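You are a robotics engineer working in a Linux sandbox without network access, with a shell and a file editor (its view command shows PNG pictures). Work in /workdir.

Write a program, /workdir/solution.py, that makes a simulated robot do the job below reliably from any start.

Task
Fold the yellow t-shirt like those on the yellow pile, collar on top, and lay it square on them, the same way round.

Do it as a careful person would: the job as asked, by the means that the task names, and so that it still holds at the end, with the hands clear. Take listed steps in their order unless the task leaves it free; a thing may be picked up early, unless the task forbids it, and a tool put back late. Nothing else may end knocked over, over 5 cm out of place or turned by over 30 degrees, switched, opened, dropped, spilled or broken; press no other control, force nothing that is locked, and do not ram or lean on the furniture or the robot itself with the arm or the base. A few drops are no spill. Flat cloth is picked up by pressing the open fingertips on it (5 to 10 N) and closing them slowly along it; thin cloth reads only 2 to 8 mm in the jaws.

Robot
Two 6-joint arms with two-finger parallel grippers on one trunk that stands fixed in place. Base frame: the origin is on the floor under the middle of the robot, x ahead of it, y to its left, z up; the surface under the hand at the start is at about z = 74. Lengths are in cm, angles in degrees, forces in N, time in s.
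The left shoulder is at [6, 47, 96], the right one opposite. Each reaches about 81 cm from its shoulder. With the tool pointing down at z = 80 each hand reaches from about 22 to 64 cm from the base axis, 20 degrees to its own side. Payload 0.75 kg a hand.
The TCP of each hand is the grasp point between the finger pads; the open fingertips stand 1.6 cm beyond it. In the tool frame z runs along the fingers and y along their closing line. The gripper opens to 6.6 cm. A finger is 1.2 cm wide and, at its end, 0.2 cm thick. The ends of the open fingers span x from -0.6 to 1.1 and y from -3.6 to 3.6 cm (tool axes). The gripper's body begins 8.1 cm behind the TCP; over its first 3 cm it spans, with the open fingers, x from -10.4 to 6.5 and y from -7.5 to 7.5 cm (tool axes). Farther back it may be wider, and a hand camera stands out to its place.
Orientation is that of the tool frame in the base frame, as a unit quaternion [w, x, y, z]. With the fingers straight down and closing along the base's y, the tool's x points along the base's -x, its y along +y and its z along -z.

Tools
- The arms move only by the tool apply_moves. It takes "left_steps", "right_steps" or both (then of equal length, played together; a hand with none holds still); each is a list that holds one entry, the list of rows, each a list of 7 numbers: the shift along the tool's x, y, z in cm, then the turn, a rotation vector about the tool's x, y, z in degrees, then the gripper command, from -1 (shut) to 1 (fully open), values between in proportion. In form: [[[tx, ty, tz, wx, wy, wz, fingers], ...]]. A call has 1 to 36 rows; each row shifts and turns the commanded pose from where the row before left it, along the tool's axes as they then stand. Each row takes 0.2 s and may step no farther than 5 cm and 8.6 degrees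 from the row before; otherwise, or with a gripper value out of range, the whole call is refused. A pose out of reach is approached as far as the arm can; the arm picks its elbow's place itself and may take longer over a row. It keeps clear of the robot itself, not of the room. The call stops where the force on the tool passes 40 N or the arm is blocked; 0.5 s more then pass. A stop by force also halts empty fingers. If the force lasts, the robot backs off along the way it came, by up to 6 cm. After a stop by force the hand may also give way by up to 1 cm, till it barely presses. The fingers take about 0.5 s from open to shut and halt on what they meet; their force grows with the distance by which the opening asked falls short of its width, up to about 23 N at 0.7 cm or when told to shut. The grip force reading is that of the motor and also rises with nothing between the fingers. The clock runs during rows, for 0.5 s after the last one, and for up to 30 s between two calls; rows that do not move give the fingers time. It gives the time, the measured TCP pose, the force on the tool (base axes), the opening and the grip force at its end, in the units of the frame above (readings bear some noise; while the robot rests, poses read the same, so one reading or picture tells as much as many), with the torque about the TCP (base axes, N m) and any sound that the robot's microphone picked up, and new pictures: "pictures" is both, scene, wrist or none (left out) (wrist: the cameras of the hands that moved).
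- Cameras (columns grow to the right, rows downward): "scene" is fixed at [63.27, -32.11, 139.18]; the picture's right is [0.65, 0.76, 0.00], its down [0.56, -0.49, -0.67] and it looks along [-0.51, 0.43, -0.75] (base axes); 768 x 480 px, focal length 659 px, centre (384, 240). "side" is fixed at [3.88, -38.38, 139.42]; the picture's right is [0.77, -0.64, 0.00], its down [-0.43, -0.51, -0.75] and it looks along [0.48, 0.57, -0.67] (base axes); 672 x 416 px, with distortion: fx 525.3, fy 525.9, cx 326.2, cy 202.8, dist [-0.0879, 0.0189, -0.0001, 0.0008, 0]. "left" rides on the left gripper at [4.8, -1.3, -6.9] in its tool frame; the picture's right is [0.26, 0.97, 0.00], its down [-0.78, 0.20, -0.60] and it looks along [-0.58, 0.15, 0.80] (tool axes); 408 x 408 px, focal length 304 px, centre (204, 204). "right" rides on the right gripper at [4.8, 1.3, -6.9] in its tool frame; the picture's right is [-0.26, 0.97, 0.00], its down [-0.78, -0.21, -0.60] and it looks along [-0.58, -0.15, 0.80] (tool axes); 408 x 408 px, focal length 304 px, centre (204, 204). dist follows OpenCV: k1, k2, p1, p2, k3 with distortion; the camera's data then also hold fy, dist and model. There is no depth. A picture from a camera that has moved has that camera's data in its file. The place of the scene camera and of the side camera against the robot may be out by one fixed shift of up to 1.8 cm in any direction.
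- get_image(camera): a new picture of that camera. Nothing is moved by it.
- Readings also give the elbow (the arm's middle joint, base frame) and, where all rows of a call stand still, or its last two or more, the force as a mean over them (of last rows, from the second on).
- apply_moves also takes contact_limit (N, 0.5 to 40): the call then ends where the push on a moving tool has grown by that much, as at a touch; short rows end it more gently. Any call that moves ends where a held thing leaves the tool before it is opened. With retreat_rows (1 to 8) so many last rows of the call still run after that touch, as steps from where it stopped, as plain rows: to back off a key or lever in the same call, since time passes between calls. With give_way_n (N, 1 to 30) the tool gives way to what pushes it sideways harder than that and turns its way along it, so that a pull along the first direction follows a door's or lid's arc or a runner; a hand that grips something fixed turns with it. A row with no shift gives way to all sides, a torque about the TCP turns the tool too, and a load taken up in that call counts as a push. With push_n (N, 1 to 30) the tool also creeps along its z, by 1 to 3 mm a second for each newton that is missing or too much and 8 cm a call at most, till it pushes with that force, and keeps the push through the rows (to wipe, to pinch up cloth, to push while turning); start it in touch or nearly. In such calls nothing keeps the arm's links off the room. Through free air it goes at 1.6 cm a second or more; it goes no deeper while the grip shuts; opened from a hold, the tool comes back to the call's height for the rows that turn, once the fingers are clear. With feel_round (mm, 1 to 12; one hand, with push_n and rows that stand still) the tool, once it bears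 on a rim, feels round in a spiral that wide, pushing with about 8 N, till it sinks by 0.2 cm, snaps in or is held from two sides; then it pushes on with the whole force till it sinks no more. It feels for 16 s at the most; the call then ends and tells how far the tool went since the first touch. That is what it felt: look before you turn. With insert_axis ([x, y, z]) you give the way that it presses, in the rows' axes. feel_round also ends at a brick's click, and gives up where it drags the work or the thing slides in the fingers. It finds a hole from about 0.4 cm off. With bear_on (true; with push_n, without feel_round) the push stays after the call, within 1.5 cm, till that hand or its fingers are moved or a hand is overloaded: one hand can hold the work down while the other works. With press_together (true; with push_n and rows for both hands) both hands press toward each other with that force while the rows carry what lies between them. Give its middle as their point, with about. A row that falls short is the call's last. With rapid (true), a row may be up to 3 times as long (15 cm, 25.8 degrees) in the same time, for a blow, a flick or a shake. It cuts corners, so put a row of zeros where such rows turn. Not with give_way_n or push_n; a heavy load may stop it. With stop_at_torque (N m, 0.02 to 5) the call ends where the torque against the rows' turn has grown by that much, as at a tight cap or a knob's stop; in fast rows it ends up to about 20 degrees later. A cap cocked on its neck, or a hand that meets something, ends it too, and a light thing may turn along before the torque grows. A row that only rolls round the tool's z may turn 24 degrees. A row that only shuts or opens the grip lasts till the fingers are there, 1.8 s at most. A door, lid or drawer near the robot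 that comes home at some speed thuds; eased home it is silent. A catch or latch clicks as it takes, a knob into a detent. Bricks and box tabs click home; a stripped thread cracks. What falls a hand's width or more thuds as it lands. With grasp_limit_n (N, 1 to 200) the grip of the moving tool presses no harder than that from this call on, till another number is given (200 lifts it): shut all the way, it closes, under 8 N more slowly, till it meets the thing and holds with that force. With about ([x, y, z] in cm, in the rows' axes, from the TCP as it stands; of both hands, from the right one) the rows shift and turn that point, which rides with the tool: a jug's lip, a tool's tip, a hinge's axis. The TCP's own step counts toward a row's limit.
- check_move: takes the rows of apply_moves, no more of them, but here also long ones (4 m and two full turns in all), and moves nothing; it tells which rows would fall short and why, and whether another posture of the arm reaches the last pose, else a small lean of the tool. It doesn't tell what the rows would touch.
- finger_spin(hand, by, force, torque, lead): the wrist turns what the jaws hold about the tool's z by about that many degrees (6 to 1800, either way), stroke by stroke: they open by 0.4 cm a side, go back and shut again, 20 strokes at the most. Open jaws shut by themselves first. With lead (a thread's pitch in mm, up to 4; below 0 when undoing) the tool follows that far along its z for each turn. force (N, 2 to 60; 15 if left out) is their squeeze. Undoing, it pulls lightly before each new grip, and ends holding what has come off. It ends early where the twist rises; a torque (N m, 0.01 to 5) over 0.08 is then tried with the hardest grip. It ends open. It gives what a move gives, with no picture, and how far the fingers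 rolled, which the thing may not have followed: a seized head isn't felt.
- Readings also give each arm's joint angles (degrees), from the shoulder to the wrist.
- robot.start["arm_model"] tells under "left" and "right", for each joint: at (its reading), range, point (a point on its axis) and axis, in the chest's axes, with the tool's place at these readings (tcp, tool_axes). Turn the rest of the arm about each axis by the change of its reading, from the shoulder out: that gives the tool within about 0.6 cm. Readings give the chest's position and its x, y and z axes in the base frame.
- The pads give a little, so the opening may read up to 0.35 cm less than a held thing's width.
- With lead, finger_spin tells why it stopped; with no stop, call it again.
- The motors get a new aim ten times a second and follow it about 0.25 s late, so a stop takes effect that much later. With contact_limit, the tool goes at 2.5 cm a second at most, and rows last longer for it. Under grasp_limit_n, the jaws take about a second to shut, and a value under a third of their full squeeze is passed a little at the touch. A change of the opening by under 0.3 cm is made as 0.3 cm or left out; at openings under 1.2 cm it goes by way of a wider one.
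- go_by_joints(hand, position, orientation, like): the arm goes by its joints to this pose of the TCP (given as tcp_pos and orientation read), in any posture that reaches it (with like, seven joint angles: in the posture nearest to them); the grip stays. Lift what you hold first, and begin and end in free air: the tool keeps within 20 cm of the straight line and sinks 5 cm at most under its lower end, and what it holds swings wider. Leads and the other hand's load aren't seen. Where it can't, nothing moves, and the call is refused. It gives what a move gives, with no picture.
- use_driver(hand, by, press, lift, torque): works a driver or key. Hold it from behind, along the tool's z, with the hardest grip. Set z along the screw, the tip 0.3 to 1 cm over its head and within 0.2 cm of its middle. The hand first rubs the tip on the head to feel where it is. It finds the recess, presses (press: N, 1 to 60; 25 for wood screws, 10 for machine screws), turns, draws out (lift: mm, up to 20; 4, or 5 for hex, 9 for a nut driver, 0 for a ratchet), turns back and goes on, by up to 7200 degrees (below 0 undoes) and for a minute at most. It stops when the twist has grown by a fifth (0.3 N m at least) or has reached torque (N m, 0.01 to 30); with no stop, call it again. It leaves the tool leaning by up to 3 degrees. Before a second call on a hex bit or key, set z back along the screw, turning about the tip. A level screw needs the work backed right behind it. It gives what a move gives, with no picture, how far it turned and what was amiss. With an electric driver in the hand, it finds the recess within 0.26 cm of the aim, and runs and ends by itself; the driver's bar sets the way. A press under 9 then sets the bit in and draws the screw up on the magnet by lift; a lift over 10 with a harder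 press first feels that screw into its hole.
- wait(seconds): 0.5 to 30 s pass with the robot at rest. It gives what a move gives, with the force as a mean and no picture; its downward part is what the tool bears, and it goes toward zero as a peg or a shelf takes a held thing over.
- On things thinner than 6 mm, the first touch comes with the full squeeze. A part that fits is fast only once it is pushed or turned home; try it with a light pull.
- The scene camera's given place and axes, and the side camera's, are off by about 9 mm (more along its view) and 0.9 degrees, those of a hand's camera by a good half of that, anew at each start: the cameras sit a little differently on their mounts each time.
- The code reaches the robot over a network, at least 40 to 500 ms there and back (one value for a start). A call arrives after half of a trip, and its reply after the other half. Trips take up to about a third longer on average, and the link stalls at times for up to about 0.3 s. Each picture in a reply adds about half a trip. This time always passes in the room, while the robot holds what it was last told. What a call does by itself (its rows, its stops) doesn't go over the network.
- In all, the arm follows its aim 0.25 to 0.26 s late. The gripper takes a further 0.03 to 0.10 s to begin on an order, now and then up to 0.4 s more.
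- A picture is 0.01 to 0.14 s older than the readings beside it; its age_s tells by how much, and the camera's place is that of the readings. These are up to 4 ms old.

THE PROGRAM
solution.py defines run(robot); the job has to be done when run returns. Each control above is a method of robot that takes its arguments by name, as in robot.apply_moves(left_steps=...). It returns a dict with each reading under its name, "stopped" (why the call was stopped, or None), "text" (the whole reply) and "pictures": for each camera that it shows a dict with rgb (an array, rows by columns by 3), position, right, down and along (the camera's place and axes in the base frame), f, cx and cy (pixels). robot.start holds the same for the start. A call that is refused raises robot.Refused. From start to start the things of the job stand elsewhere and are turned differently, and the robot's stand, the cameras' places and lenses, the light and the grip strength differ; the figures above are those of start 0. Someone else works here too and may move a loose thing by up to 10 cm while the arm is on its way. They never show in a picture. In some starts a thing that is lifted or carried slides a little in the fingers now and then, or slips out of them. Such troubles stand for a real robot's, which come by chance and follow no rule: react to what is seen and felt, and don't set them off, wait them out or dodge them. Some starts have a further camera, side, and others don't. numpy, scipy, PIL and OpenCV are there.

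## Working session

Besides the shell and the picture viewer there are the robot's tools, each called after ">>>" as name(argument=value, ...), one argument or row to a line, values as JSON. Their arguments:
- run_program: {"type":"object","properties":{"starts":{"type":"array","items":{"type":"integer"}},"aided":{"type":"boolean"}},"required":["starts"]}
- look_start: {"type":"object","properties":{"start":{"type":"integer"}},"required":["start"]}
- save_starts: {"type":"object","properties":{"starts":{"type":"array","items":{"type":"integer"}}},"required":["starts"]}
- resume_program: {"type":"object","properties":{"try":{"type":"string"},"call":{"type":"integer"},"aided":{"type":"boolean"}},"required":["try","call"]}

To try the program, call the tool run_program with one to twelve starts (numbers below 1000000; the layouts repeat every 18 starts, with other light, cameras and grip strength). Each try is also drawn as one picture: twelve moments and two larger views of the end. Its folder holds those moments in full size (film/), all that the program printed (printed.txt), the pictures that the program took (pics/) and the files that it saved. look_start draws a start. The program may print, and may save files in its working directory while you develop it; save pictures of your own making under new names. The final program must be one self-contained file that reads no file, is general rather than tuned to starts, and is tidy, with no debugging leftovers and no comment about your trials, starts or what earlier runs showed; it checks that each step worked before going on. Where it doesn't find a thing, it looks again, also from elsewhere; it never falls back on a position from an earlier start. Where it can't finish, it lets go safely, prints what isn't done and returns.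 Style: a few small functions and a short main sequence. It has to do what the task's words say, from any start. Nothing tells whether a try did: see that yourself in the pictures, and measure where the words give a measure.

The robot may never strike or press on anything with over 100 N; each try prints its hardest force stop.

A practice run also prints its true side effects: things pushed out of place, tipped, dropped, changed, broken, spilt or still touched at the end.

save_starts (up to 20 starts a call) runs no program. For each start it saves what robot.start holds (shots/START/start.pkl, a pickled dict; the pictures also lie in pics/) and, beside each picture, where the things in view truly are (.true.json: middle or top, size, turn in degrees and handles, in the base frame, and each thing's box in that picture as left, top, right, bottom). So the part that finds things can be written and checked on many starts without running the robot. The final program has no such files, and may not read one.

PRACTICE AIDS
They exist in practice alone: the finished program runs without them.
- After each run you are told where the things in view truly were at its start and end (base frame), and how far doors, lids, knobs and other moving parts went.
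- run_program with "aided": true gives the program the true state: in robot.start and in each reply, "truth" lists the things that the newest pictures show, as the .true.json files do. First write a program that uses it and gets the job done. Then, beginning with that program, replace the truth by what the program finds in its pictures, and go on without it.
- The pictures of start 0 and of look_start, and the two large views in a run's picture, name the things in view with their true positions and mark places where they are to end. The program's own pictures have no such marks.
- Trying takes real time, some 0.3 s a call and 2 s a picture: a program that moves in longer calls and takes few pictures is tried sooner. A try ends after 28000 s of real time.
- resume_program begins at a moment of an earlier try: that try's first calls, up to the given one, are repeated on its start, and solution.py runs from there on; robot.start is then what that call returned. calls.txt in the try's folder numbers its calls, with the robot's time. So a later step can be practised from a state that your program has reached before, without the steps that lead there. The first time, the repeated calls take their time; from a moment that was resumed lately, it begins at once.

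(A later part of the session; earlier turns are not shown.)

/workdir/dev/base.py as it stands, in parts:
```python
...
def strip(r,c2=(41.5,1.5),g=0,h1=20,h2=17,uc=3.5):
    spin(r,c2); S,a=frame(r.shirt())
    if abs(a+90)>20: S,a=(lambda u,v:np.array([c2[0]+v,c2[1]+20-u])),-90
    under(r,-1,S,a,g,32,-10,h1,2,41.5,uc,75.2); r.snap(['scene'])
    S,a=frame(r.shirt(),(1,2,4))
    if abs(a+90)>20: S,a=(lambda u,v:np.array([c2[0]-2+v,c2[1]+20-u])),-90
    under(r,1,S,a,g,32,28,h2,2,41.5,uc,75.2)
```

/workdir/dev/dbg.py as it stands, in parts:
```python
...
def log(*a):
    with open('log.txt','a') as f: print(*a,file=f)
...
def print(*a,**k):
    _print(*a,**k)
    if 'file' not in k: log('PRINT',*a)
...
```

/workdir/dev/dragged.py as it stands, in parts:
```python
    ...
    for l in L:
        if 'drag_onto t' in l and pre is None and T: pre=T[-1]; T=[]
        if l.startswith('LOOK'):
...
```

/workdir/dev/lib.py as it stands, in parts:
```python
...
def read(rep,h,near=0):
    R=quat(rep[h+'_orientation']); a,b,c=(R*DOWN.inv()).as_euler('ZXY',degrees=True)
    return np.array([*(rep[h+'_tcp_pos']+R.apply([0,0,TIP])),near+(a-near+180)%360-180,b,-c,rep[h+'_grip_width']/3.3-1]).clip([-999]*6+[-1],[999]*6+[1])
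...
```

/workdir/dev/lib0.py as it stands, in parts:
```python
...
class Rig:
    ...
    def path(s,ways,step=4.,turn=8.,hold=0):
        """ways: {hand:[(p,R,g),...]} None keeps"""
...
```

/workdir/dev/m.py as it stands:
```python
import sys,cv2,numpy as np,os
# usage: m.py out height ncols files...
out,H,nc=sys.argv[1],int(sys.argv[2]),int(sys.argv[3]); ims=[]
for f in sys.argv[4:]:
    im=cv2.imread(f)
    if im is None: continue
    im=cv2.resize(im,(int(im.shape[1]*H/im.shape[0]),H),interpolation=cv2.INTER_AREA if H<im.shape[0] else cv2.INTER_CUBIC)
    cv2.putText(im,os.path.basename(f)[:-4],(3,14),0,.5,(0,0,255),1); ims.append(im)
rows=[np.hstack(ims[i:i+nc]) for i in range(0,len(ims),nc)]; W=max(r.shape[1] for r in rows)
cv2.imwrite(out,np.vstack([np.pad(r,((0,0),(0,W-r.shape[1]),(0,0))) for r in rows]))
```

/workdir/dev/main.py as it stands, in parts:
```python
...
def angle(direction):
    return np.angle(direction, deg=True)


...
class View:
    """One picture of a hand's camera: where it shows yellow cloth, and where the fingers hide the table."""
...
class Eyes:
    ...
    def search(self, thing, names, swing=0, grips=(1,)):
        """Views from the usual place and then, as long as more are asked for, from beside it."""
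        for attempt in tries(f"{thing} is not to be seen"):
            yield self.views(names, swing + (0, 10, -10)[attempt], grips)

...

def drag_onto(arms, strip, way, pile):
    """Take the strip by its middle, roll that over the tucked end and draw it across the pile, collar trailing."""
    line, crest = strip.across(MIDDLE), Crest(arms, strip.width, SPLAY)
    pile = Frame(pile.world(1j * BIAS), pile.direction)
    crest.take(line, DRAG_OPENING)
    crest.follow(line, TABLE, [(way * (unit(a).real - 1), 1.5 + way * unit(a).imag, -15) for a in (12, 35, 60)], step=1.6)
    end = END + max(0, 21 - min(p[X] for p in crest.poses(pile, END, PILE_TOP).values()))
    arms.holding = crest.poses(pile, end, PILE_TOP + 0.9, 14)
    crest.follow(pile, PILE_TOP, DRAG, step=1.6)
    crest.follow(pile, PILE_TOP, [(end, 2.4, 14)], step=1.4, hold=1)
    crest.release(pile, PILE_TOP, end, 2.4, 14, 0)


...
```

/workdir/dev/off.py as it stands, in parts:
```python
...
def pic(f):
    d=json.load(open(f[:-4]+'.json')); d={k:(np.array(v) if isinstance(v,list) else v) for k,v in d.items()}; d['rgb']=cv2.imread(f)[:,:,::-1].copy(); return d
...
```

View /workdir/runs/024_start0/film.png

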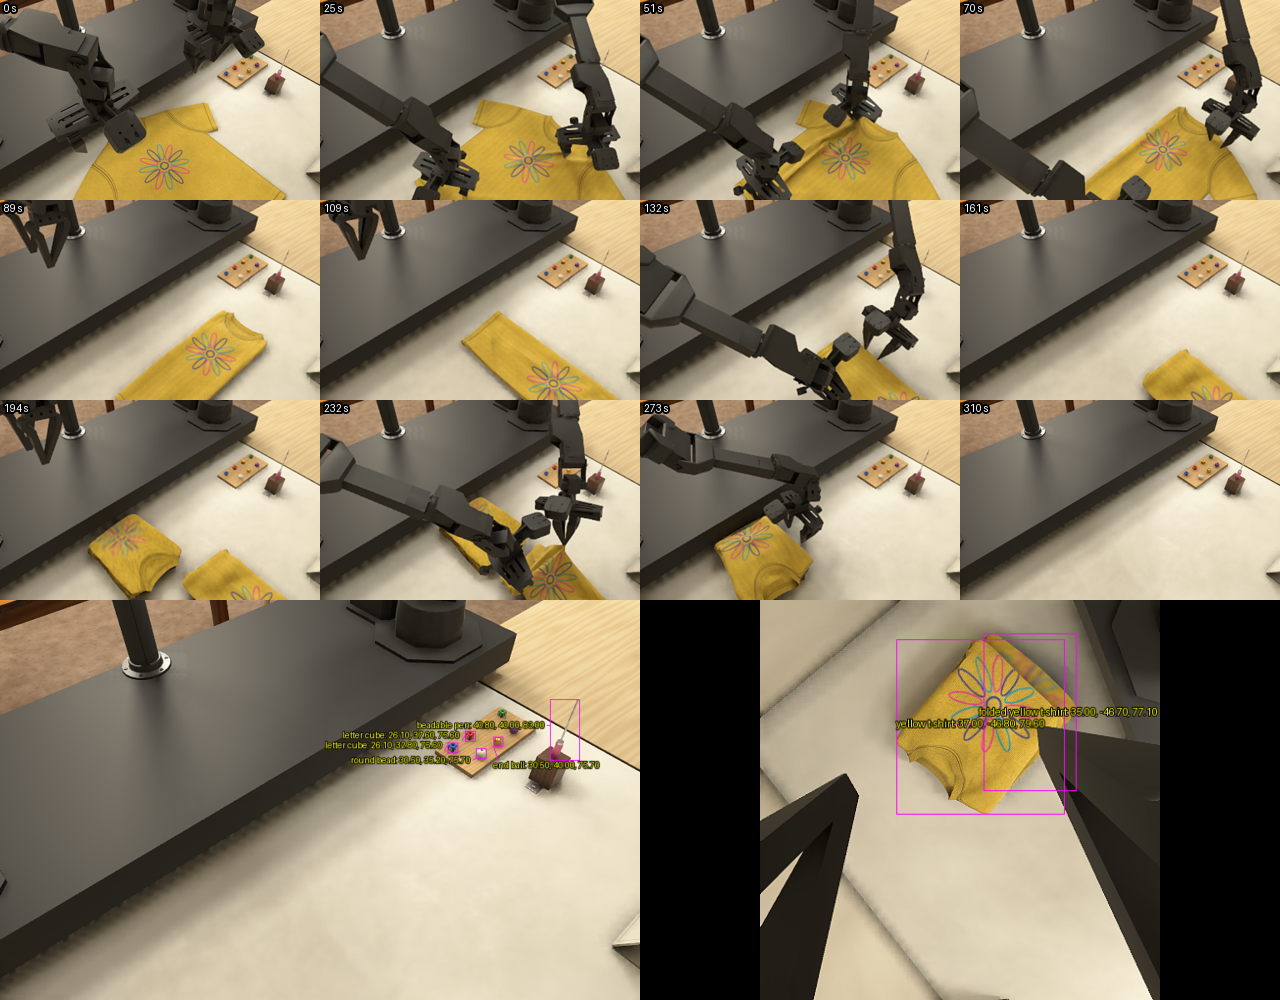

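```bash
cd /workdir; python3 dev/m.py /tmp/b.png 300 4 $(for s in 11 15 12 1 2 4 14 3 16 17 13; do ls runs/024_start$s/film/11_*; done)
```

```text
(no output)
```

View /tmp/b.png

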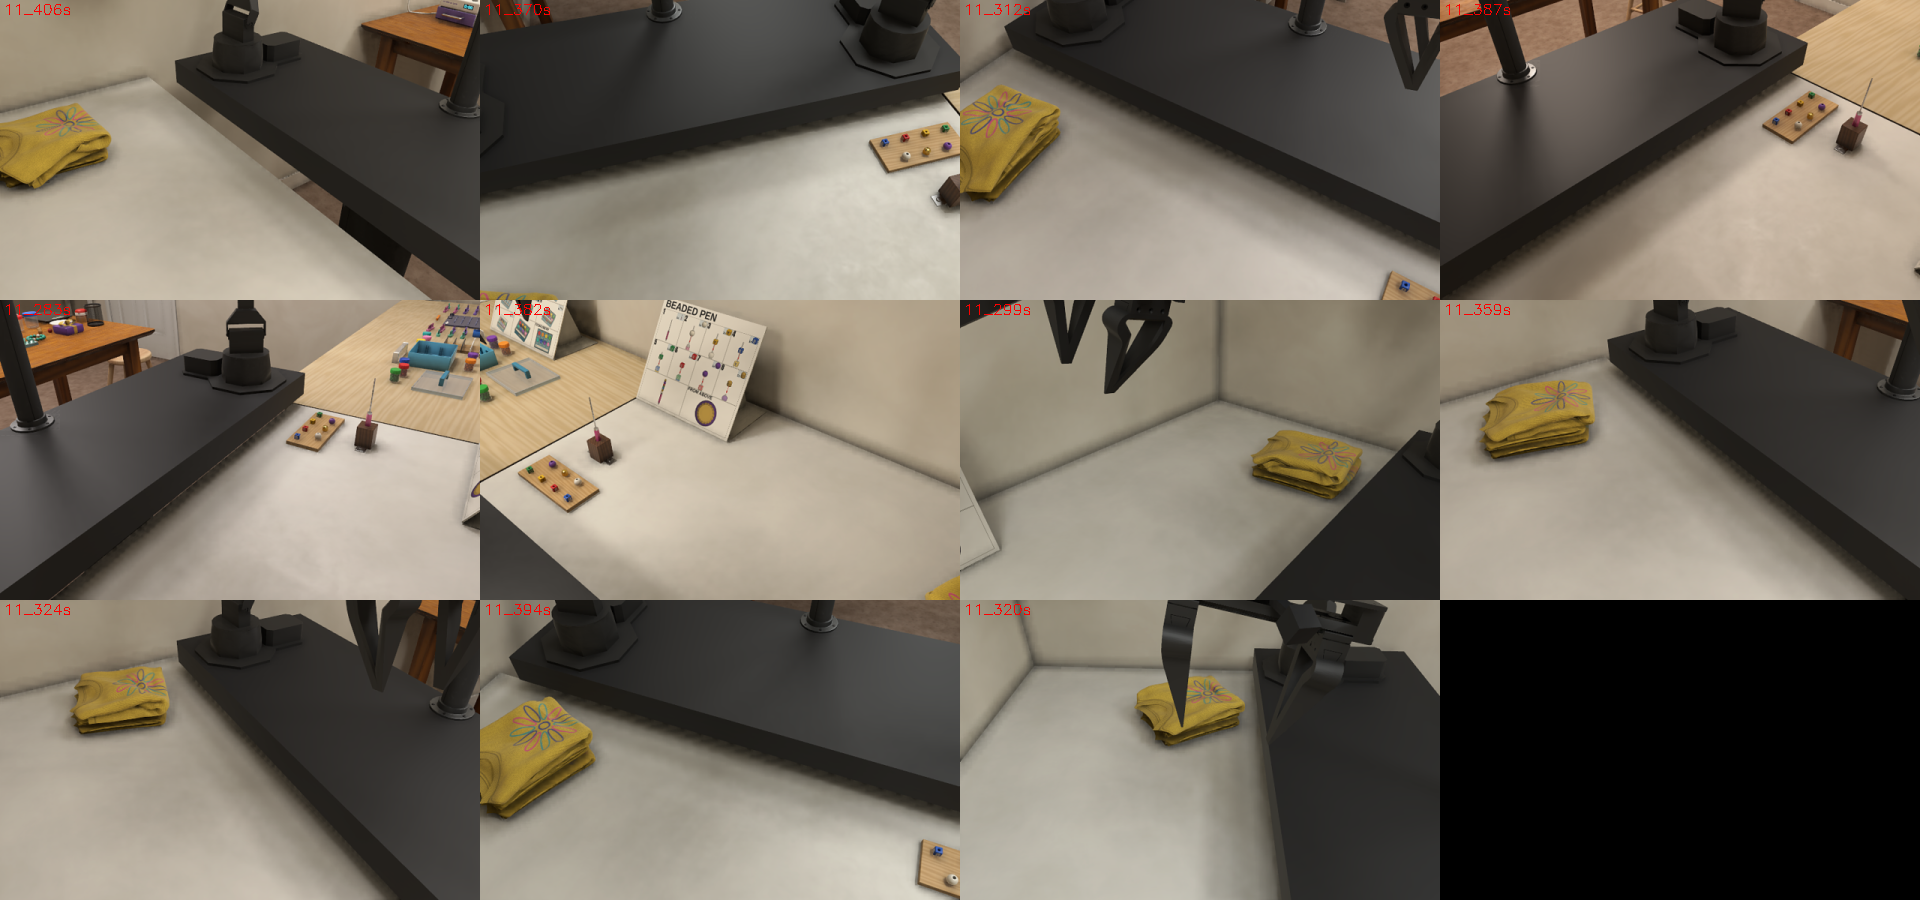

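```bash
cd /workdir; cat > dev/lat.py <<'E'
# lat.py run starts : pre-drag geometry (seen, and true) against where the packet came to lie
import sys,re,numpy as np
for run in sys.argv[1].split(','):
  for s in sys.argv[2].split(','):
    try: L=open(f'/workdir/runs/{run}_start{s}/log.txt').read().split('\n')
    except: continue
    idx=[i for i,l in enumerate(L) if 'drag_onto' in l and not l.startswith('LOOK')]
    if not idx: continue
    i=[k for k in idx if 'drag_onto/follow' in L[k] or 'drag_onto t' in L[k] or 'release' in L[k]]
    i=i[0] if i else idx[-1]
    P=[l for l in L[:i] if l.startswith('PILE')][-1].split(); po,pd=complex(P[2]),np.exp(1j*np.radians(float(P[3])))
    S=[l for l in L[:i] if l.startswith('STRIP')][-1].split(); so,sd=complex(S[1]),np.exp(1j*np.radians(float(S[2])))
    def truth(l):
        n=T=None
        for e in eval(l[l.index('['):]):
            if e[0]=='neck': n=e
            elif e[0][2]>76: T=(complex(*e[0][:2]),np.exp(1j*np.radians(e[1]+90)))
        return n,T
    pre=[truth(l) for l in L[:i] if l.startswith('LOOK')]; post=[truth(l) for l in L[i:] if l.startswith('LOOK')]
    n0=[n for n,T in pre if n][-1]; T0=[T for n,T in pre if T][-1]
    n1,T1=[(n,T) for n,T in post if n and T][0]
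    f=lambda p:(complex(*p[:2])-T1[0])/T1[1]; g=lambda p:(complex(*p[:2])-po)/pd
    c=sorted((f(p) for p in n1[5]),key=np.angle)
    print(f'{run}.{s:>2} seen neck {(so-po)/pd:.1f} a {np.angle(sd/pd,deg=True):5.1f} true {g(n0[1]):.1f} | top in seen {(T1[0]-po)/pd:.1f} a {np.angle(T1[1]/pd,deg=True):5.1f} | neck in seen {g(n1[1]):.1f} | in top {f(n1[1]):.1f} crease {(c[0]+c[3])/2:.1f} sh {(c[1]+c[2])/2:.1f}'.replace('j',''))
E
python3 dev/lat.py 024,022,021 0,11,15,12,1,2,4,14,3,16,17,13,5,6,7,8,9,10
```

```text
024. 0 seen neck 47.2-0.2 a  -1.1 true 47.5-0.6 | top in seen -0.9+0.0 a  -1.1 | neck in seen 11.4-2.3 | in top 12.3-2.1 crease -8.6-0.4 sh 10.9-0.6
024.11 seen neck 44.3-1.0 a  -3.4 true 44.7+0.9 | top in seen 0.5+0.4 a  -0.4 | neck in seen 10.0+2.2 | in top 9.4+1.8 crease -11.3+1.3 sh 7.9+2.8
024.15 seen neck 46.4-1.9 a  -4.5 true 47.3-1.1 | top in seen 1.0+0.4 a  -1.2 | neck in seen 10.5+1.7 | in top 9.5+1.5 crease -11.9+1.0 sh 8.4+1.8
024.12 seen neck 47.1+0.3 a  -0.6 true 48.7-0.4 | top in seen -0.5-0.1 a  -1.6 | neck in seen 11.0-0.8 | in top 11.5-0.4 crease -11.5+0.2 sh 10.6+1.1
024. 1 seen neck 46.8-2.4 a  -4.2 true 46.3-1.9 | top in seen -1.7+0.1 a   0.8 | neck in seen 9.8-0.1 | in top 11.5-0.4 crease -8.8+0.2 sh 10.4+0.4
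024. 2 seen neck 46.8-1.5 a  -2.9 true 47.7-1.5 | top in seen 1.1+0.3 a  -1.9 | neck in seen 10.7-0.8 | in top 9.6-0.8 crease -11.9+0.7 sh 8.4-0.1
024. 4 seen neck 46.5-0.2 a  -0.5 true 46.7+0.8 | top in seen -2.0+0.1 a   2.3 | neck in seen 9.7+2.3 | in top 11.8+1.8 crease -9.3+1.2 sh 10.5+1.9
024.14 seen neck 45.7-0.9 a  -2.0 true 46.7-0.4 | top in seen -1.1+0.1 a   1.8 | neck in seen 10.1+1.7 | in top 11.3+1.3 crease -10.4+0.1 sh 10.3+1.8
024. 3 seen neck 47.2-7.4 a  -9.7 true 48.1-6.5 | top in seen 4.0-13.7 a  23.2 | neck in seen 12.8-11.7 | in top 8.9-1.6 crease -13.1-0.3 sh 7.8-0.7
024.16 seen neck 46.3-0.1 a  -0.4 true 46.6+0.5 | top in seen 0.5+0.3 a   0.7 | neck in seen 9.6+0.4 | in top 9.1+0.1 crease -11.1+1.3 sh 8.4+0.9
024.17 seen neck 48.4-0.6 a  -1.6 true 48.6+1.3 | top in seen 1.5-0.0 a   3.0 | neck in seen 11.0+1.5 | in top 9.5+1.0 crease -11.3+1.6 sh 8.8+0.1
024.13 seen neck 46.0-0.1 a  -0.4 true 46.4-0.8 | top in seen -0.3-0.1 a  -1.1 | neck in seen 10.6+1.5 | in top 10.8+1.8 crease -10.6+1.1 sh 9.7+1.8Traceback (most recent call last):
  File "/workdir/dev/lat.py", line 21, in <module>
    n1,T1=[(n,T) for n,T in post if n and T][0]
          ~~~~~~~~~~~~~~~~~~~~~~~~~~~~~~~~~~^^^
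IndexError: list index out of range
```

```bash
cd /workdir; grep -n -A14 "PUSH r 39.8" runs/024_start1/log.txt | cut -c1-200; echo; grep -n -B3 -A8 -E "^ 58 |^123 " runs/024_start11/log.txt | cut -c1-190 | grep -v LOOK
```

```text
153:PUSH r 39.8-47.2j -17 > 36.5-23.5j 30 chord 24.0+0.6j off -4.3 cost 6.0
154- 63 slide/push_pile/hover t=184 r [ 40.5 -59.9  78.6  76.2  -1.3   3.7   1. ] off [ 0.5  1.   0.8 -0.1 -0.8  0.6] F [0.3 8.8 6.5] w 6.6 
155- 64 slide/push_pile/hover t=185 r [ 40.5 -59.9  75.2  76.2  -1.3   3.7   1. ] off [ 0.6  1.   0.7 -0.1 -0.8  0.7] F [1.2 7.9 5.6] w 6.6 
156- 65 fetch_pile/slide/push_pile t=187 r [ 40.5 -59.9  75.2  76.2  -1.3   3.7   1. ] off [ 0.6  1.   0.5 -0.1 -0.8  0.7] F [0.3 8.4 5.9] w 6.6 
157- 66 slide/push_pile/rise t=189 r [ 41.1 -58.9  88.   76.   -2.1   4.3   1. ] off [-0.9  0.2 -1.8  0.3  2.5  0.7] F [ 1.3  7.9 -6.8] w 6.6 
158- 67 slide/push_pile/hover t=190 r [ 40.  -61.8  78.6  76.2  -1.3   3.6   1. ] off [ 0.9  3.2  5.  -0.3  1.5  1.6] F [ 0.4  0.4 -3.2] w 6.6 ERR stopped in row 3 (right hand): the force on the tool 
159-PRINT A move was cut short: stopped in row 3 (right hand): the force on the tool passed its limit at 40 N (the readings are from after the stop); the commanded pose is now the measured one
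160- 68 slide/guard/let_go t=191 l [ 28.  24. 115. -92.  11.  -8.   1.] off [-0.1 -0.6 -0.9 -0.7 -0.7 -1.5] F [ 1.3 -0.7  1.4] w 6.6 
161- 68 slide/guard/let_go t=191 r [ 40.8 -58.6  83.6  75.9   0.2   5.2   1. ] off [-0.2 -0.   1.1 -0.8  0.1  0.1] F [ 0.2 -0.2 -2.9] w 6.6 
162- 69 guard/let_go/rise t=192 l [ 28.  24. 115. -92.  11.  -8.   1.] off [-0.1 -0.6 -0.9 -0.7 -0.7 -1.5] F [-0.7 -0.7  2. ] w 6.6 
163- 69 guard/let_go/rise t=192 r [ 40.8 -58.6  88.   75.9   0.2   5.2   1. ] off [-0.3 -0.   0.9 -0.8  0.2  0.1] F [ 0.5  0.  -1.3] w 6.6 
164- 70 pile/views/rise t=193 r [ 40.8 -58.6  88.   75.9   0.2   5.2   1. ] off [-0.3 -0.   1.  -0.8  0.2  0.1] F [-0.1  0.4 -2.1] w 6.6 
165- 71 slide/pile/views t=196 r [ 29. -44. 116.  92. -11. -14.   1.] off [-0.2  0.2  1.1 -0.9 -0.4 -1.2] F [ 0.5  0.1 -1.8] w 6.6 
166-LOOK 11 call 71 fetch_pile/slide/pile [('neck', [77.2, 0.6, 74.2], 'own', [[54.1, 4.2, 74.1], [53.5, -2.9, 74.3], [69.7, 3.8, 74.5], [68.1, -0.1, 75.2]], 'cor', [[76.7, -7.8, 75.6], [76.6, 8.4, 74
167-PILE 0.69 40.1-46.9j -16.4
--
278:PUSH r 39.8-27.7j 29 > 41.1-44.5j -18 chord 16.9-0.4j off 6.0 cost 6.1
279-134 slide/push_pile/hover t=353 r [ 38.9 -13.6  78.6 -57.9   0.4  12.6   1. ] off [ 0.6 -0.9  0.5 -1.6  0.1  0.1] F [0.3 0.8 0.4] w 6.6 
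280-135 slide/push_pile/hover t=354 r [ 38.9 -13.6  75.2 -57.9   0.4  12.5   1. ] off [ 0.6 -0.9  0.4 -1.2  0.1  0.3] F [0.3 0.4 1. ] w 6.6 
281-136 put_pile_back/slide/push_pile t=357 r [ 38.9 -13.6  75.2 -57.9   0.4  12.5   1. ] off [ 0.6 -0.9 -1.  -1.1  0.4  0.2] F [-2.   0.7 10.8] w 6.6 
282-137 put_pile_back/slide/push_pile t=363 r [  49.8  -36.9   74.2 -104.4    0.3   12.3    1. ] off [-0.3  0.6  0.2  0.  -1.1  0. ] F [3.7 1.7 0.3] w 6.6 
283-138 put_pile_back/slide/push_pile t=364 r [  50.1  -34.3   76.  -104.4   -0.8   12.3    1. ] off [-0.6 -1.  -0.5 -0.  -0.8  1. ] F [-0.4 -1.  -1.4] w 6.6 
284-139 pile/views/rise t=365 r [  50.1  -34.3   88.  -104.4   -0.8   12.3    1. ] off [-0.3 -0.8 -0.8 -0.6 -0.8  1.2] F [ 1.1  0.2 -2.5] w 6.6 
285-140 slide/pile/views t=372 r [ 29.  -49.7 116.   78.  -11.  -14.    1. ] off [-0.3 -0.3 -0.1 -0.3  0.2  0.1] F [ 0.6 -0.4 -2.1] w 6.6 
286-LOOK 19 call 140 put_pile_back/slide/pile [('neck', [50.3, -48.8, 78.3], 'own', [[48.3, -42.1, 79.7], [48.3, -49.8, 79.2], [45.9, -42.3, 80.3], [43.6, -45.5, 80.4]], 'cor', [[52.6, -38.3, 78.5], [
287-PILE 0.67 40.7-45.1j -19.7
288-PUSH r 40.7-45.1j -20 > 42.0-41.7j -25 chord 3.7+0.1j off 2.4 cost 3.1
289-141 slide/push_pile/hover t=376 r [ 34.4 -55.6  78.6  73.2  -1.4   3.8   1. ] off [ 0.3 -0.5  0.9 -0.1 -0.7  0.4] F [0.3 0.2 1.9] w 6.6 
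290-142 slide/push_pile/hover t=377 r [ 34.4 -55.6  75.2  73.3  -1.4   3.8   1. ] off [ 0.3 -0.5  0.7 -0.3 -1.   0.4] F [1.2 0.3 1.2] w 6.6 
291-143 put_pile_back/slide/push_pile t=380 r [ 34.4 -55.6  75.2  73.3  -1.4   3.8   1. ] off [ 0.3 -0.4 -0.5 -0.3 -0.8  0.2] F [-0.4  0.   1.5] w 6.6 
292-144 put_pile_back/slide/push_pile t=381 r [ 35.7 -49.7  74.7  68.4  -1.4   4.1   1. ] off [ 0.  -0.3 -0.2 -1.   0.  -0. ] F [ 1.7 -2.   2.1] w 6.6 

132- 55 take/pinch/hover t=148 r [48.5 -7.  79.  89.4 -0.3 23.7  0.6] off [-0.7 -0.1 -2.5  0.4  1.2 -1.5] F [ 4.2  3.2 -2.1] w 5.33 
133- 56 take/pinch/hover t=150 r [48.5 -7.  75.6 89.5 -0.2 23.8  0.6] off [-0.6  0.1 -0.8  0.6  0.6 -0.9] F [-0.7  0.1  1.4] w 5.33 
134- 57 take/pinch/shut_on t=151 r [48.5 -7.  75.6 89.5 -0.2 23.8  0.6] off [-0.1  0.3 -1.6 -0.3  0.6 -0.6] F [-6.1 -5.6 10.5] w 5.25 
135: 58 take/pinch/shut_on t=154 r [48.4 -6.7 74.  89.2  0.3 23.2 -1. ] off [ 0.5  0.  -0.  -0.1 -0.6  0.3] F [-1.3 -1.7  3.8] w 0.0 ERR stopped in row 10 (right hand): the force on the tool
136-PINCH {'r': 0.0}
137- 59 take/pinch/shut_on t=155 r [48.9 -6.7 74.  89.  -0.3 23.5 -1. ] off [ 0.3  0.3 -0.  -0.3 -0.4  0.4] F [-8.4 -8.  10.7] w 0.0 
138-PINCH {'r': 0.0}
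139- 60 tuck/take/pinch t=157 r [49.2 -6.5 75.6 88.8 -0.7 23.9 -0.2] off [-0.2 -0.1 -1.6 -0.   0.6 -0.4] F [ 0.1 -0.9 -0.8] w 2.7 
140- 61 take/pinch/hover t=158 r [48.5 -7.  79.  89.3  2.2 23.6  0.6] off [-0.6  0.3 -2.2  0.1  1.  -0.9] F [ 4.6  2.3 -1.5] w 5.28 
141- 62 take/pinch/hover t=159 r [48.5 -7.  75.6 89.4  2.3 23.7  0.6] off [-0.2  0.4 -0.4  0.3 -0.4 -0.2] F [ 0.6 -1.3  2.2] w 5.28 
142- 63 take/pinch/shut_on t=161 r [48.5 -7.  75.6 89.4  2.3 23.7  0.6] off [ 0.2  0.6 -1.5 -0.6 -0.2 -0. ] F [-8.9 -7.3 10.5] w 5.2 
143- 64 take/pinch/shut_on t=166 r [48.7 -6.4 74.1 88.8  2.1 23.6 -1. ] off [ 0.8  0.1 -0.1 -0.3 -0.7  0.6] F [-5.8 -8.6 15.8] w 0.23 
--
245-121 take/pinch/shut_on t=297 r [57.7 -7.2 75.6 66.   2.  32.5  0.3] off [-0.2 -0.2 -1.4  0.   0.2 -1.2] F [-5.8 -3.8 11.5] w 4.2 
246-122 take/pinch/shut_on t=299 r [57.5 -7.4 74.2 66.   2.3 31.3 -1. ] off [ 0.9 -0.5 -0.1 -0.6 -0.3  0.3] F [-9.4 -8.6 14.7] w 0.0 
247-PINCH {'r': 0.0}
248:123 drag_onto/take/pinch t=300 r [58.5 -7.9 75.6 65.4  2.  31.6 -0.2] off [-0.7  0.6 -1.5 -0.2  0.9 -0.3] F [-5.5 -2.6  5.6] w 2.55 ERR stopped in row 3 (right hand): the force on the to
249-PRINT A move was cut short: stopped in row 3 (right hand): the force on the tool passed its limit at 40 N (the readings are from after the stop); the commanded pose is now the measured o
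250-124 lay_on_pile/guard/let_go t=302 l [ 58.5   6.3  76.5 -73.8  -1.4  43.2  -1. ] off [-0.4 -0.  -1.2 -0.  -0.5 -0.4] F [ 5.8 -3.6 -3.2] w 0.33 
251-124 lay_on_pile/guard/let_go t=302 r [57.7 -7.2 76.5 66.  -0.5 32.6 -1. ] off [-0.  -0.5 -1.4  0.1  0.5 -0.9] F [ 5.6  3.5 -2.4] w 0.0 
252-125 lay_on_pile/guard/let_go t=303 l [ 58.5   6.3  76.5 -73.8  -1.4  43.2   0. ] off [-0.4 -0.  -1.2 -0.  -0.5 -0.4] F [-0.4  0.1 -0.6] w 3.33 
253-125 lay_on_pile/guard/let_go t=303 r [57.7 -7.2 76.5 66.  -0.5 32.6  0. ] off [-0.  -0.6 -1.4 -0.1  0.3 -1. ] F [ 3.4  1.6 -3.1] w 3.3 
254-126 guard/let_go/rise t=304 l [ 58.5   6.3  88.  -73.8  -1.4  43.2   0. ] off [-0.3 -0.  -1.5 -0.1 -1.  -0.5] F [ 1.2 -0.1 -1.1] w 3.33 
255-126 guard/let_go/rise t=304 r [57.7 -7.2 88.  66.  -0.5 32.6  0. ] off [ 0.  -0.5 -1.6 -0.2  0.4 -1.1] F [ 0.4 -0.1 -1.3] w 3.3 
256-127 pile/views/rise t=305 l [ 58.5   6.3  88.  -73.8  -1.4  43.2   0. ] off [-0.4  0.  -1.5 -0.1 -0.9 -0.6] F [ 0.1 -1.7 -2.3] w 3.33 
```

```bash
cd /workdir; grep -h "push_pile" runs/02[124]_start*/log.txt | grep -v LIMIT | python3 -c "
import sys,re
R=[]
for l in sys.stdin:
    m=re.search(r' ([lr]) \[([^\]]*)\] off \[([^\]]*)\] F \[([^\]]*)\]',l)
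    p=list(map(float,m[2].split()))
    if p[1]<-58.5 and 'hover' in l and p[2]<76: R.append((p[1],l.strip()[20:150]))
for r in sorted(R)[:30]: print(r[1])
"; tail -12 runs/024_start4/log.txt | cut -c1-200
```

```text
over t=178 r [ 66.8 -62.4  75.2 -37.    0.   13.5   1. ] off [-0.9 -3.2  0.7 -2.9 -0.2  0.1] F [ 1.1 -0.5  1.7] w 6.6
over t=183 r [ 66.8 -62.3  75.2 -36.9  -0.   11.6   1. ] off [-1.2 -3.4  0.8 -3.4 -0.3  0.2] F [ 0.6 -0.3  0.7] w 6.58
over t=185 r [ 66.2 -61.9  75.2 142.9   0.1 -11.6   1. ] off [-0.6 -2.   0.3 -1.9  0.4  0.1] F [-1.9  0.3  0.8] w 6.58
over t=208 r [ 40.4 -61.5  75.2  76.6  -1.1  -0.2   1. ] off [ 0.9  2.   0.2  1.3 -0.1  0.3] F [ 0.4 15.  10.4] w 6.6
hover t=352 r [ 42.6 -60.9  75.2  83.4   0.7   4.    1. ] off [ 0.1 -0.7  0.1 -0.5 -0.4 -0.1] F [ 0.7 -0.7  1.6] w 6.58
over t=221 r [ 44.8 -60.8  75.2  70.    0.8  11.5   1. ] off [ 0.1 -0.2  0.5 -0.2 -0.5  0.3] F [-0.3 -0.5  1.3] w 6.58
over t=162 r [ 40.1 -60.7  75.2  80.4  -0.2   1.8   1. ] off [ 0.1  0.  -0.4  0.5  0.1 -0.3] F [ 0.3 -0.2  2.6] w 6.58
hover t=256 r [ 40.3 -60.6  75.2  80.3  -0.2   3.8   1. ] off [-0.1  0.7 -0.1  0.2  0.2 -0.1] F [ 0.7 -0.7  0.9] w 6.58
over t=174 r [ 61.8 -60.6  75.2  87.3   0.6   2.1   1. ] off [-0.4 -0.  -0.5  0.   0.8 -0.4] F [0.6 0.5 1.5] w 6.58
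over t=235 r [ 61.9 -60.6  75.2  87.2   0.6   4.2   1. ] off [-0.3  0.1 -0.5  0.   1.1 -0.7] F [-0.9  0.5  1. ] w 6.58
over t=192 r [ 44.2 -60.4  75.2  69.4   0.8   6.3   1. ] off [ 0.2 -0.3  0.8 -0.3 -0.9  0.7] F [0.5 0.1 0.6] w 6.58
over t=200 r [ 61.8 -60.4  75.2  87.6   0.6   2.1   1. ] off [-0.1 -0.3 -0.4 -0.1  0.4 -0. ] F [-1.3  0.3  1.8] w 6.6
over t=245 r [ 41.5 -60.4  75.2  75.6  -1.4   5.6   1. ] off [ 0.6  1.9  0.6  0.  -0.   1.2] F [ 1.8 12.8  7.9] w 6.6
over t=168 r [ 38.7 -60.3  75.2  79.9  -0.2   1.9   1. ] off [ 0.1 -0.1 -0.1  0.5  0.3 -0.6] F [0.3 0.1 1.9] w 6.6
over t=185 r [ 40.5 -59.9  75.2  76.2  -1.3   3.7   1. ] off [ 0.6  1.   0.7 -0.1 -0.8  0.7] F [1.2 7.9 5.6] w 6.6
over t=202 r [ 40.9 -59.6  75.2  76.6  -1.2  -0.2   1. ] off [ 0.8 -0.1  2.4 -0.9 -1.7 -0.3] F [1.6 2.9 2.9] w 6.6
over t=203 r [ 35.1 -59.4  75.2  66.3  -1.7   4.7   1. ] off [ 0.3 -0.3  0.5  0.3 -0.6  0.5] F [ 0.8 -0.1  1.7] w 6.6
over t=206 r [ 35.3 -59.4  75.2  67.3  -1.8   4.7   1. ] off [ 0.1 -0.3  0.5 -0.1 -0.6  0.9] F [ 0.2 -0.8  1.8] w 6.6
over t=220 r [ 37.7 -58.9  75.2  71.9   1.5   4.9   1. ] off [ 0.6  0.4  0.7  0.3 -1.   1.3] F [0.2 2.2 2.5] w 6.59
135 put_pile_back/slide/push_pile t=370 r [ 37.1 -41.1  75.2 -20.2   0.   16.4   1. ] off [-0.2  0.2 -0.7  0.8 -0.4  0.1] F [-1.9 -0.5  1.8] w 6.58 
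136 put_pile_back/slide/push_pile t=373 r [ 47.6 -43.3  75.  -30.3   0.   16.3   1. ] off [-0.   0.3 -0.6  0.2  0.1 -0.2] F [-4.2  0.3  2.9] w 6.58 
137 put_pile_back/slide/push_pile t=374 r [ 45.8 -42.   76.  -30.2   0.2  16.1   1. ] off [ 0.1 -0.4 -0.7 -0.4 -0.3 -0.4] F [ 3.6  0.7 -2.9] w 6.58 
138 pile/views/rise t=375 r [ 45.8 -42.   88.  -30.2   0.2  16.1   1. ] off [-0.2 -0.4 -0.9 -0.3 -0.8 -1. ] F [-0.8  1.6 -2.1] w 6.58 
139 slide/pile/views t=380 r [ 28.8 -51.3 116.   74.  -11.  -14.    1. ] off [ 0.1 -0.3 -0.6 -0.6  0.5  0.3] F [ 1.4 -0.6 -1.5] w 6.58 
LOOK 22 call 139 put_pile_back/slide/pile [('neck', [67.4, -56.2, 77.6], 'own', [[62.6, -50.2, 80.4], [57.1, -56.8, 79.1], [62.2, -49.6, 81.0], [60.6, -58.6, 79.2]], 'cor', [[70.5, -47.8, 78.7], [52.1
PILE 0.57 56.6-51.5j -26.3
140 let_go t=381 l [ 28.  24. 115. -92.  11.  -8.   1.] off [-0.2  0.1 -0.3 -0.2  0.3  0.4] F [ 0.1  0.5 -0.2] w 6.58 
140 let_go t=381 r [ 28.8 -51.3 116.   74.  -11.  -14.    1. ] off [ 0.1 -0.3 -0.6 -0.6  0.5  0.3] F [-0.2  0.1 -1.6] w 6.58 
141 let_go/rise t=382 l [ 28.  24. 115. -92.  11.  -8.   1.] off [-0.2  0.1 -0.3 -0.2  0.3  0.4] F [ 0.2 -0.2  0.1] w 6.58 
141 let_go/rise t=382 r [ 28.8 -51.3 116.   74.  -11.  -14.    1. ] off [ 0.1 -0.3 -0.6 -0.6  0.4  0.2] F [-0.3 -0.4 -1. ] w 6.58 
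PRINT Not done: the pile is not to be seen
```

```bash
cd /workdir; for s in 0 15 13 3; do grep -E "drag_onto" runs/024_start$s/log.txt | grep -v -E "LOOK|LIMIT" | cut -c1-175 | sed 's/lay_on_pile\///; s/  */ /g'; grep -A8 "drag_onto/release" runs/024_start$s/log.txt | grep PILE; echo; done; grep -E "^PILE|^PUSH|^STRIP" runs/024_start4/log.txt | sed -n 8,24p | cut -c1-100
```

```text
 84 drag_onto t=232 l [ 51. 7.5 85.6 -71.1 18.8 24.9 -1. ] off [-0.4 -0.1 -2.5 -0.9 -0.9 -2.2] F [ 3.4 -4.5 -1.8] w 0.2 
 84 drag_onto t=232 r [ 51.5 -6.6 85.6 72.1 -15.5 26.9 -1. ] off [-1.1 0.5 -2.8 1.6 1.3 -2.5] F [ 4.8 5.6 -0.8] w 0.2 
 85 drag_onto t=236 l [ 26.6 6.6 89.2 -70. 3.7 26.6 -1. ] off [-0.2 0.1 -1.6 -0.4 0.2 -2.1] F [ 1.7 -5.6 -1.2] w 0.2 
 85 drag_onto t=236 r [27.4 -7.5 89.2 73.4 -0.3 27. -1. ] off [-0.5 0.2 -1.6 1. 0.1 -1.6] F [ 2.5 5.5 -1.8] w 0.2 
 86 drag_onto t=238 l [ 21. 6.2 80.6 -70.5 -10.5 26.6 -1. ] off [ 0. 0.1 -0.5 -0.1 0.2 -0.8] F [ 1.2 -1.3 1.3] w 0.2 
 86 drag_onto t=238 r [21.8 -7.8 80.6 73.1 13.1 26.7 -1. ] off [-0.2 0.1 -0.6 0.4 -0.2 -0.4] F [1.1 2. 2. ] w 0.2 
 87 drag_onto/release/release t=241 l [ 21. 6.2 90.2 -69.9 -10.1 26.8 -0.2] off [-0.2 0.7 -2. 0.5 -0.1 -2.6] F [-0.9 0. -2.5] w 2.69 
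 87 drag_onto/release/release t=241 r [21.8 -7.8 90.2 73.4 13.5 27.1 -0.2] off [-0.8 -0.5 -2.1 -0.3 0.1 -2.7] F [-0.4 -0.2 -2.5] w 2.69 

 87 drag_onto/take/pinch t=244 r [59.9 -2.8 76.7 63.7 1.9 38.5 -0.2] off [-0.3 -0.1 -1.6 -0.2 0.6 -0.6] F [5.5 2.6 3.4] w 2.62 
 92 drag_onto t=261 l [ 52.3 7.4 85.6 -74. 14.8 27.8 -1. ] off [-1.2 -0.5 -2.7 -1.9 -1.7 -2.3] F [ 4.7 -5.5 -1.6] w 0.34 
 92 drag_onto t=261 r [ 51.3 -6. 85.6 63.8 -12.2 27. -1. ] off [-0.9 -0.3 -3.3 1. 1. -2.6] F [ 4.1 4.6 -2.9] w 0.42 
 93 drag_onto t=266 l [ 28.1 7.8 89.2 -69.5 -0.3 27.6 -1. ] off [-0.7 -0.2 -1.5 -1. -0.3 -2.2] F [ 1.7 -5.9 -1.3] w 0.33 
 93 drag_onto t=266 r [28.2 -5.6 89.2 68.2 2.6 26.3 -1. ] off [-0.7 -0.3 -2.1 0.6 0.3 -2.3] F [ 1.9 5.8 -1.3] w 0.41 
 94 drag_onto t=268 l [ 21.9 7.8 80.6 -69.4 -14.2 27.6 -1. ] off [-0.4 -0.1 -0.5 -0.9 0.1 -0.8] F [ 1.6 -3.2 1.7] w 0.33 
 94 drag_onto t=268 r [22. -5.6 80.6 68.1 16.9 26.5 -1. ] off [ 0. -0.2 -0.8 0.1 -0.2 -0.7] F [0.4 3.1 3.6] w 0.41 
 95 drag_onto/release/release t=272 l [ 21.9 7.8 90.2 -69.6 -14.3 27.6 -0.2] off [-0.9 0.4 -1.9 0.3 -0.3 -2.8] F [ 0.7 -0.6 -2.7] w 2.63 
 95 drag_onto/release/release t=272 r [22. -5.6 90.2 68.3 16.8 26.1 -0.2] off [-0.3 -1. -2.5 -0.8 0.2 -3.2] F [ 0. 0. -2.6] w 2.69 
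PILE 0.48 31.4+1.0j 3.5

 77 drag_onto/take/pinch t=214 l [ 56.8 6.9 76.5 -70. 0.3 30.4 -0.2] off [-0.1 0.4 -1.6 0.4 -0.8 -1. ] F [-0.4 0.1 5.2] w 2.63 
 77 drag_onto/take/pinch t=214 r [59. -4.5 76.5 71.6 1.1 45. -0.2] off [-0.2 0.1 -1.5 0.3 0.2 -0.5] F [5.9 2.9 4.1] w 2.59 
 82 drag_onto t=240 l [ 51.2 7.6 85.7 -70.2 15.2 23.6 -1. ] off [-0.5 0.4 -3.1 -1.1 -1.2 -2.6] F [ 3.4 -5.4 -2.2] w 0.37 
 82 drag_onto t=240 r [ 51.6 -7.5 85.7 71.4 -13.6 22.2 -1. ] off [-1. -0.2 -3.4 1.7 1.2 -3.3] F [ 4.9 5.6 -2.1] w 0.37 
 83 drag_onto t=244 l [ 28.5 7.4 85.2 -69.6 0.2 23.9 -1. ] off [-0.4 0.5 -1.6 -0.5 -0.2 -2.3] F [ 1.8 -5. -0.3] w 0.37 
 83 drag_onto t=244 r [29.1 -7.7 85.2 71.7 1.1 22. -1. ] off [-0.6 -0.6 -2.1 0.9 0.3 -2.9] F [ 2.2 5.3 -1.3] w 0.37 
 84 drag_onto t=247 l [ 21.8 7.1 80.6 -69.4 -13.5 24.4 -1. ] off [ 0. 0.4 -0.7 0.3 0.2 -1.1] F [ 1.8 -3. 3.1] w 0.37 
 84 drag_onto t=247 r [22.4 -7.9 80.6 71.9 15.5 22.3 -1. ] off [-0.3 -0.4 -0.8 0.6 -0.1 -1.2] F [0.9 3.1 2.6] w 0.33 
 85 drag_onto/release/release t=254 l [ 21.8 7.1 90.2 -69.8 -13.9 24.5 -0.2] off [-0.4 0.8 -2.3 0.8 -0.2 -3.4] F [-1. -0.5 -2.9] w 2.63 
 85 drag_onto/release/release t=254 r [22.4 -7.9 90.2 71.8 15.3 22. -0.2] off [-0.7 -0.9 -2.4 -0.1 0.7 -3.3] F [ 0.3 -0.4 -2.8] w 2.66 
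PILE 0.66 31.8-0.5j 2.7

 96 drag_onto/take/pinch t=259 r [60.8 -4.4 77.1 64.3 4.5 46.6 -0.2] off [-0.2 0. -1.5 -0.1 0.3 -0.6] F [5.6 2.5 3.7] w 2.62 
102 drag_onto t=273 l [ 53.2 7.2 86.9 -67.7 12.8 31.3 -1. ] off [-0.3 -0.2 -1.1 -0.2 -0.2 -0.7] F [ 4.2 -4.9 -2.3] w 0.29 
102 drag_onto t=273 r [ 52.8 -6.2 86.9 64. -10.5 28.8 -1. ] off [-1.1 0.4 -3.2 1.8 0.9 -2.5] F [ 4.1 5.5 -1.5] w 0.48 
103 drag_onto t=278 l [ 28.3 7.4 85.2 -58.2 -3.2 29.7 -1. ] off [ 0.1 -0.5 0.8 -0.4 0.8 1.3] F [-0.1 -2.2 1.1] w 0.29 
103 drag_onto t=278 r [30.1 -5.9 85.2 73.3 4.3 27.8 -1. ] off [-0.9 0.1 -1.6 1.2 0.2 -1.8] F [ 2. 5.2 -1.6] w 0.48 
104 drag_onto t=280 l [ 21.6 6.5 80.6 -57.1 -15.6 28.4 -1. ] off [ 0.6 -0.6 0.7 -0.2 0.6 1.4] F [ 0.5 -2. 2. ] w 0.29 
104 drag_onto t=280 r [23.4 -6.8 80.6 72.9 18. 27.2 -1. ] off [-0.4 -0.2 -0.4 1.2 -0.3 -0.5] F [1.2 3.4 3.1] w 0.46 
105 drag_onto/release/release t=282 l [ 21.6 6.5 90.2 -58.2 -17.1 28.9 -0.2] off [-0.2 0.1 -0.9 0.4 0.9 -0.7] F [-0.3 -0.4 -1.3] w 2.66 
105 drag_onto/release/release t=282 r [23.4 -6.8 90.2 73.7 18.4 27.2 -0.2] off [-0.9 -0.6 -2.3 0.2 0.8 -3. ] F [-0.6 1.5 -2.9] w 2.68 

PILE 0.61 54.6-55.3j -34.9
PUSH r 54.6-55.3j -35 > 29.5-42.8j -18 chord 28.0-0.0j off -1.3 cost 33.0
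PILE 0.54 28.8-39.8j -15.4
PUSH r 28.8-39.8j -15 > 31.6-14.0j 4 chord 26.0-0.2j off -1.5 cost 4.3
PILE 0.55 31.0-14.4j 7.2
PUSH r 31.0-14.4j 7 > 31.8+1.5j -3 chord 15.9-1.3j off 2.2 cost 4.3
PILE 0.54 30.8+1.1j -1.3
PILE 0.54 30.8+1.1j -1.3
STRIP 77.3-0.2j -1.8 L 31.5 w 17.0
PILE 0.08 30.4+1.5j 0.3
PILE 0.28 42.2+1.8j 1.3
PILE 0.00 17.2+7.4j -3.0
PUSH l 30.8+1.1j -1 > 35.4-16.3j 31 chord 18.0+0.0j off -3.8 cost 3.9
PILE 0.72 34.3-16.9j 33.8
PUSH r 34.3-16.9j 34 > 44.3-31.8j 34 chord 18.0+0.0j off -0.0 cost 3.2
PILE 0.70 44.0-30.7j 37.6
PUSH r 44.0-30.7j 38 > 49.4-50.5j -7 chord 20.5+0.0j off 4.6 cost 5.3
```

```bash
cd /workdir; cat dev/off.py; grep -E "^LOOK|^CALIB" runs/024_start4/log.txt | cut -c1-70; ls runs/024_start4/pics | grep png | tr '\n' ' '
```

```text
import sys,json,glob,re,cv2,numpy as np,importlib.util,os
sp=importlib.util.spec_from_file_location('s','/workdir/solution.py'); m=importlib.util.module_from_spec(sp); sp.loader.exec_module(m)
def pic(f):
    d=json.load(open(f[:-4]+'.json')); d={k:(np.array(v) if isinstance(v,list) else v) for k,v in d.items()}; d['rgb']=cv2.imread(f)[:,:,::-1].copy(); return d
def looks(run):
    "list of {name:picture} for wrist looks"
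    out={}
    for f in sorted(glob.glob(f'/workdir/runs/{run}/pics/*_left.png')+glob.glob(f'/workdir/runs/{run}/pics/*_right.png'),key=os.path.basename):
        n=int(os.path.basename(f)[:3]); p=pic(f)
        if n==0: continue
        name='left' if f.endswith('left.png') else ('pile' if p['position'][1]<-38 else 'right')
        out.setdefault(n,{})[name]=p
    return list(out.values())
def calib(run):
    L=looks(run); P={**L[0],**L[1]}; V=[m.View(P[k],np.zeros(6)) for k in('pile','left','right')]; fit=m.calibrate(V)
    E=dict(zip(('pile','left','right'),[v.error for v in V])); return [V]+[[m.View(p,E[k]) for k,p in l.items()] for l in L[2:]],fit
LOOK 1 call 2 first_look [('neck', [26.4, -9.1, 74.2], 'own', [[70.7, 
LOOK 2 call 4 first_look [('neck', [26.4, -9.1, 74.2], 'own', [[70.7, 
CALIB 0.45 [-0.1  0.2  0.4 -0.4  0.1  2.2] [-0.  -0.7  0.1 -0.9 -2.8 -
LOOK 3 call 11 turn_crosswise/cloth [('neck', [46.2, 17.1, 74.2], 'own
LOOK 4 call 19 fold_sides/cloth [('neck', [43.4, 17.5, 74.2], 'own', [
LOOK 5 call 27 fold_sides/cloth [('neck', [45.3, 16.9, 74.2], 'own', [
LOOK 6 call 35 turn_collar_away/cloth [('neck', [69.8, 0.6, 74.2], 'ow
LOOK 7 call 43 make_room/cloth [('neck', [78.7, -0.1, 74.2], 'own', [[
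LOOK 8 call 53 tuck_hem/cloth [('neck', [77.5, 0.8, 74.2], 'own', [[53
LOOK 9 call 55 __init__/first_pile [('neck', [77.5, 0.8, 74.2], 'own',
LOOK 10 call 62 fetch_pile/slide/pile [('neck', [77.5, 0.8, 74.2], 'ow
LOOK 11 call 70 fetch_pile/slide/pile [('neck', [77.5, 0.8, 74.2], 'ow
LOOK 12 call 77 fetch_pile/slide/pile [('neck', [77.5, 0.8, 74.2], 'ow
LOOK 13 call 84 fetch_pile/slide/pile [('neck', [77.5, 0.8, 74.2], 'ow
LOOK 14 call 87 lay_on_pile/pile [('neck', [77.5, 0.8, 74.2], 'own', [
LOOK 15 call 98 lay_on_pile/pile [('neck', [40.6, 3.2, 77.9], 'own', [
LOOK 16 call 101 lay_on_pile/pile [('neck', [40.6, 3.2, 77.9], 'own', 
LOOK 17 call 104 lay_on_pile/pile [('neck', [40.6, 3.2, 77.9], 'own', 
LOOK 18 call 111 put_pile_back/slide/pile [('neck', [42.9, -9.8, 78.0]
LOOK 19 call 118 put_pile_back/slide/pile [('neck', [53.1, -23.3, 77.9
LOOK 20 call 125 put_pile_back/slide/pile [('neck', [60.8, -50.3, 77.8
LOOK 21 call 132 put_pile_back/slide/pile [('neck', [60.8, -51.8, 77.8
LOOK 22 call 139 put_pile_back/slide/pile [('neck', [67.4, -56.2, 77.6
000_left.png 000_right.png 000_scene.png 000_side.png 002_right.png 005_left.png 005_right.png 014_left.png 014_right.png 025_left.png 025_right.png 036_left.png 036_right.png 046_left.png 046_right.png 048_left.png 048_right.png 057_left.png 057_right.png 058_left.png 058_right.png 071_left.png 071_right.png 072_left.png 072_right.png 074_right.png 083_right.png 093_right.png 101_left.png 101_right.png 110_left.png 110_right.png 112_left.png 112_right.png 113_left.png 113_right.png 125_left.png 125_right.png 126_left.png 126_right.png 129_left.png 129_right.png 130_left.png 130_right.png 132_left.png 132_right.png 133_left.png 133_right.png 141_left.png 141_right.png 149_right.png 157_right.png 165_right.png 173_right.png 
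```

```bash
cd /workdir; cat > /tmp/v.py <<'E'
import sys; sys.path.insert(0,'/workdir/dev')
from off import *
ims=[]
for f in sys.argv[2:]:
    p=pic(f'/workdir/runs/{sys.argv[1]}/pics/{f}.png'); v=m.View(p,np.zeros(6)); im=p['rgb'].copy()
    im[v.hidden]=im[v.hidden]//2+np.array([0,0,100],np.uint8)
    cv2.drawContours(im,v.blobs,-1,(255,0,0),1); ims.append(im)
cv2.imwrite('/tmp/a.png',np.hstack(ims)[:,:,::-1])
E
python3 /tmp/v.py 024_start4 125_left 125_right 126_left 126_right
```

```text
(no output)
```

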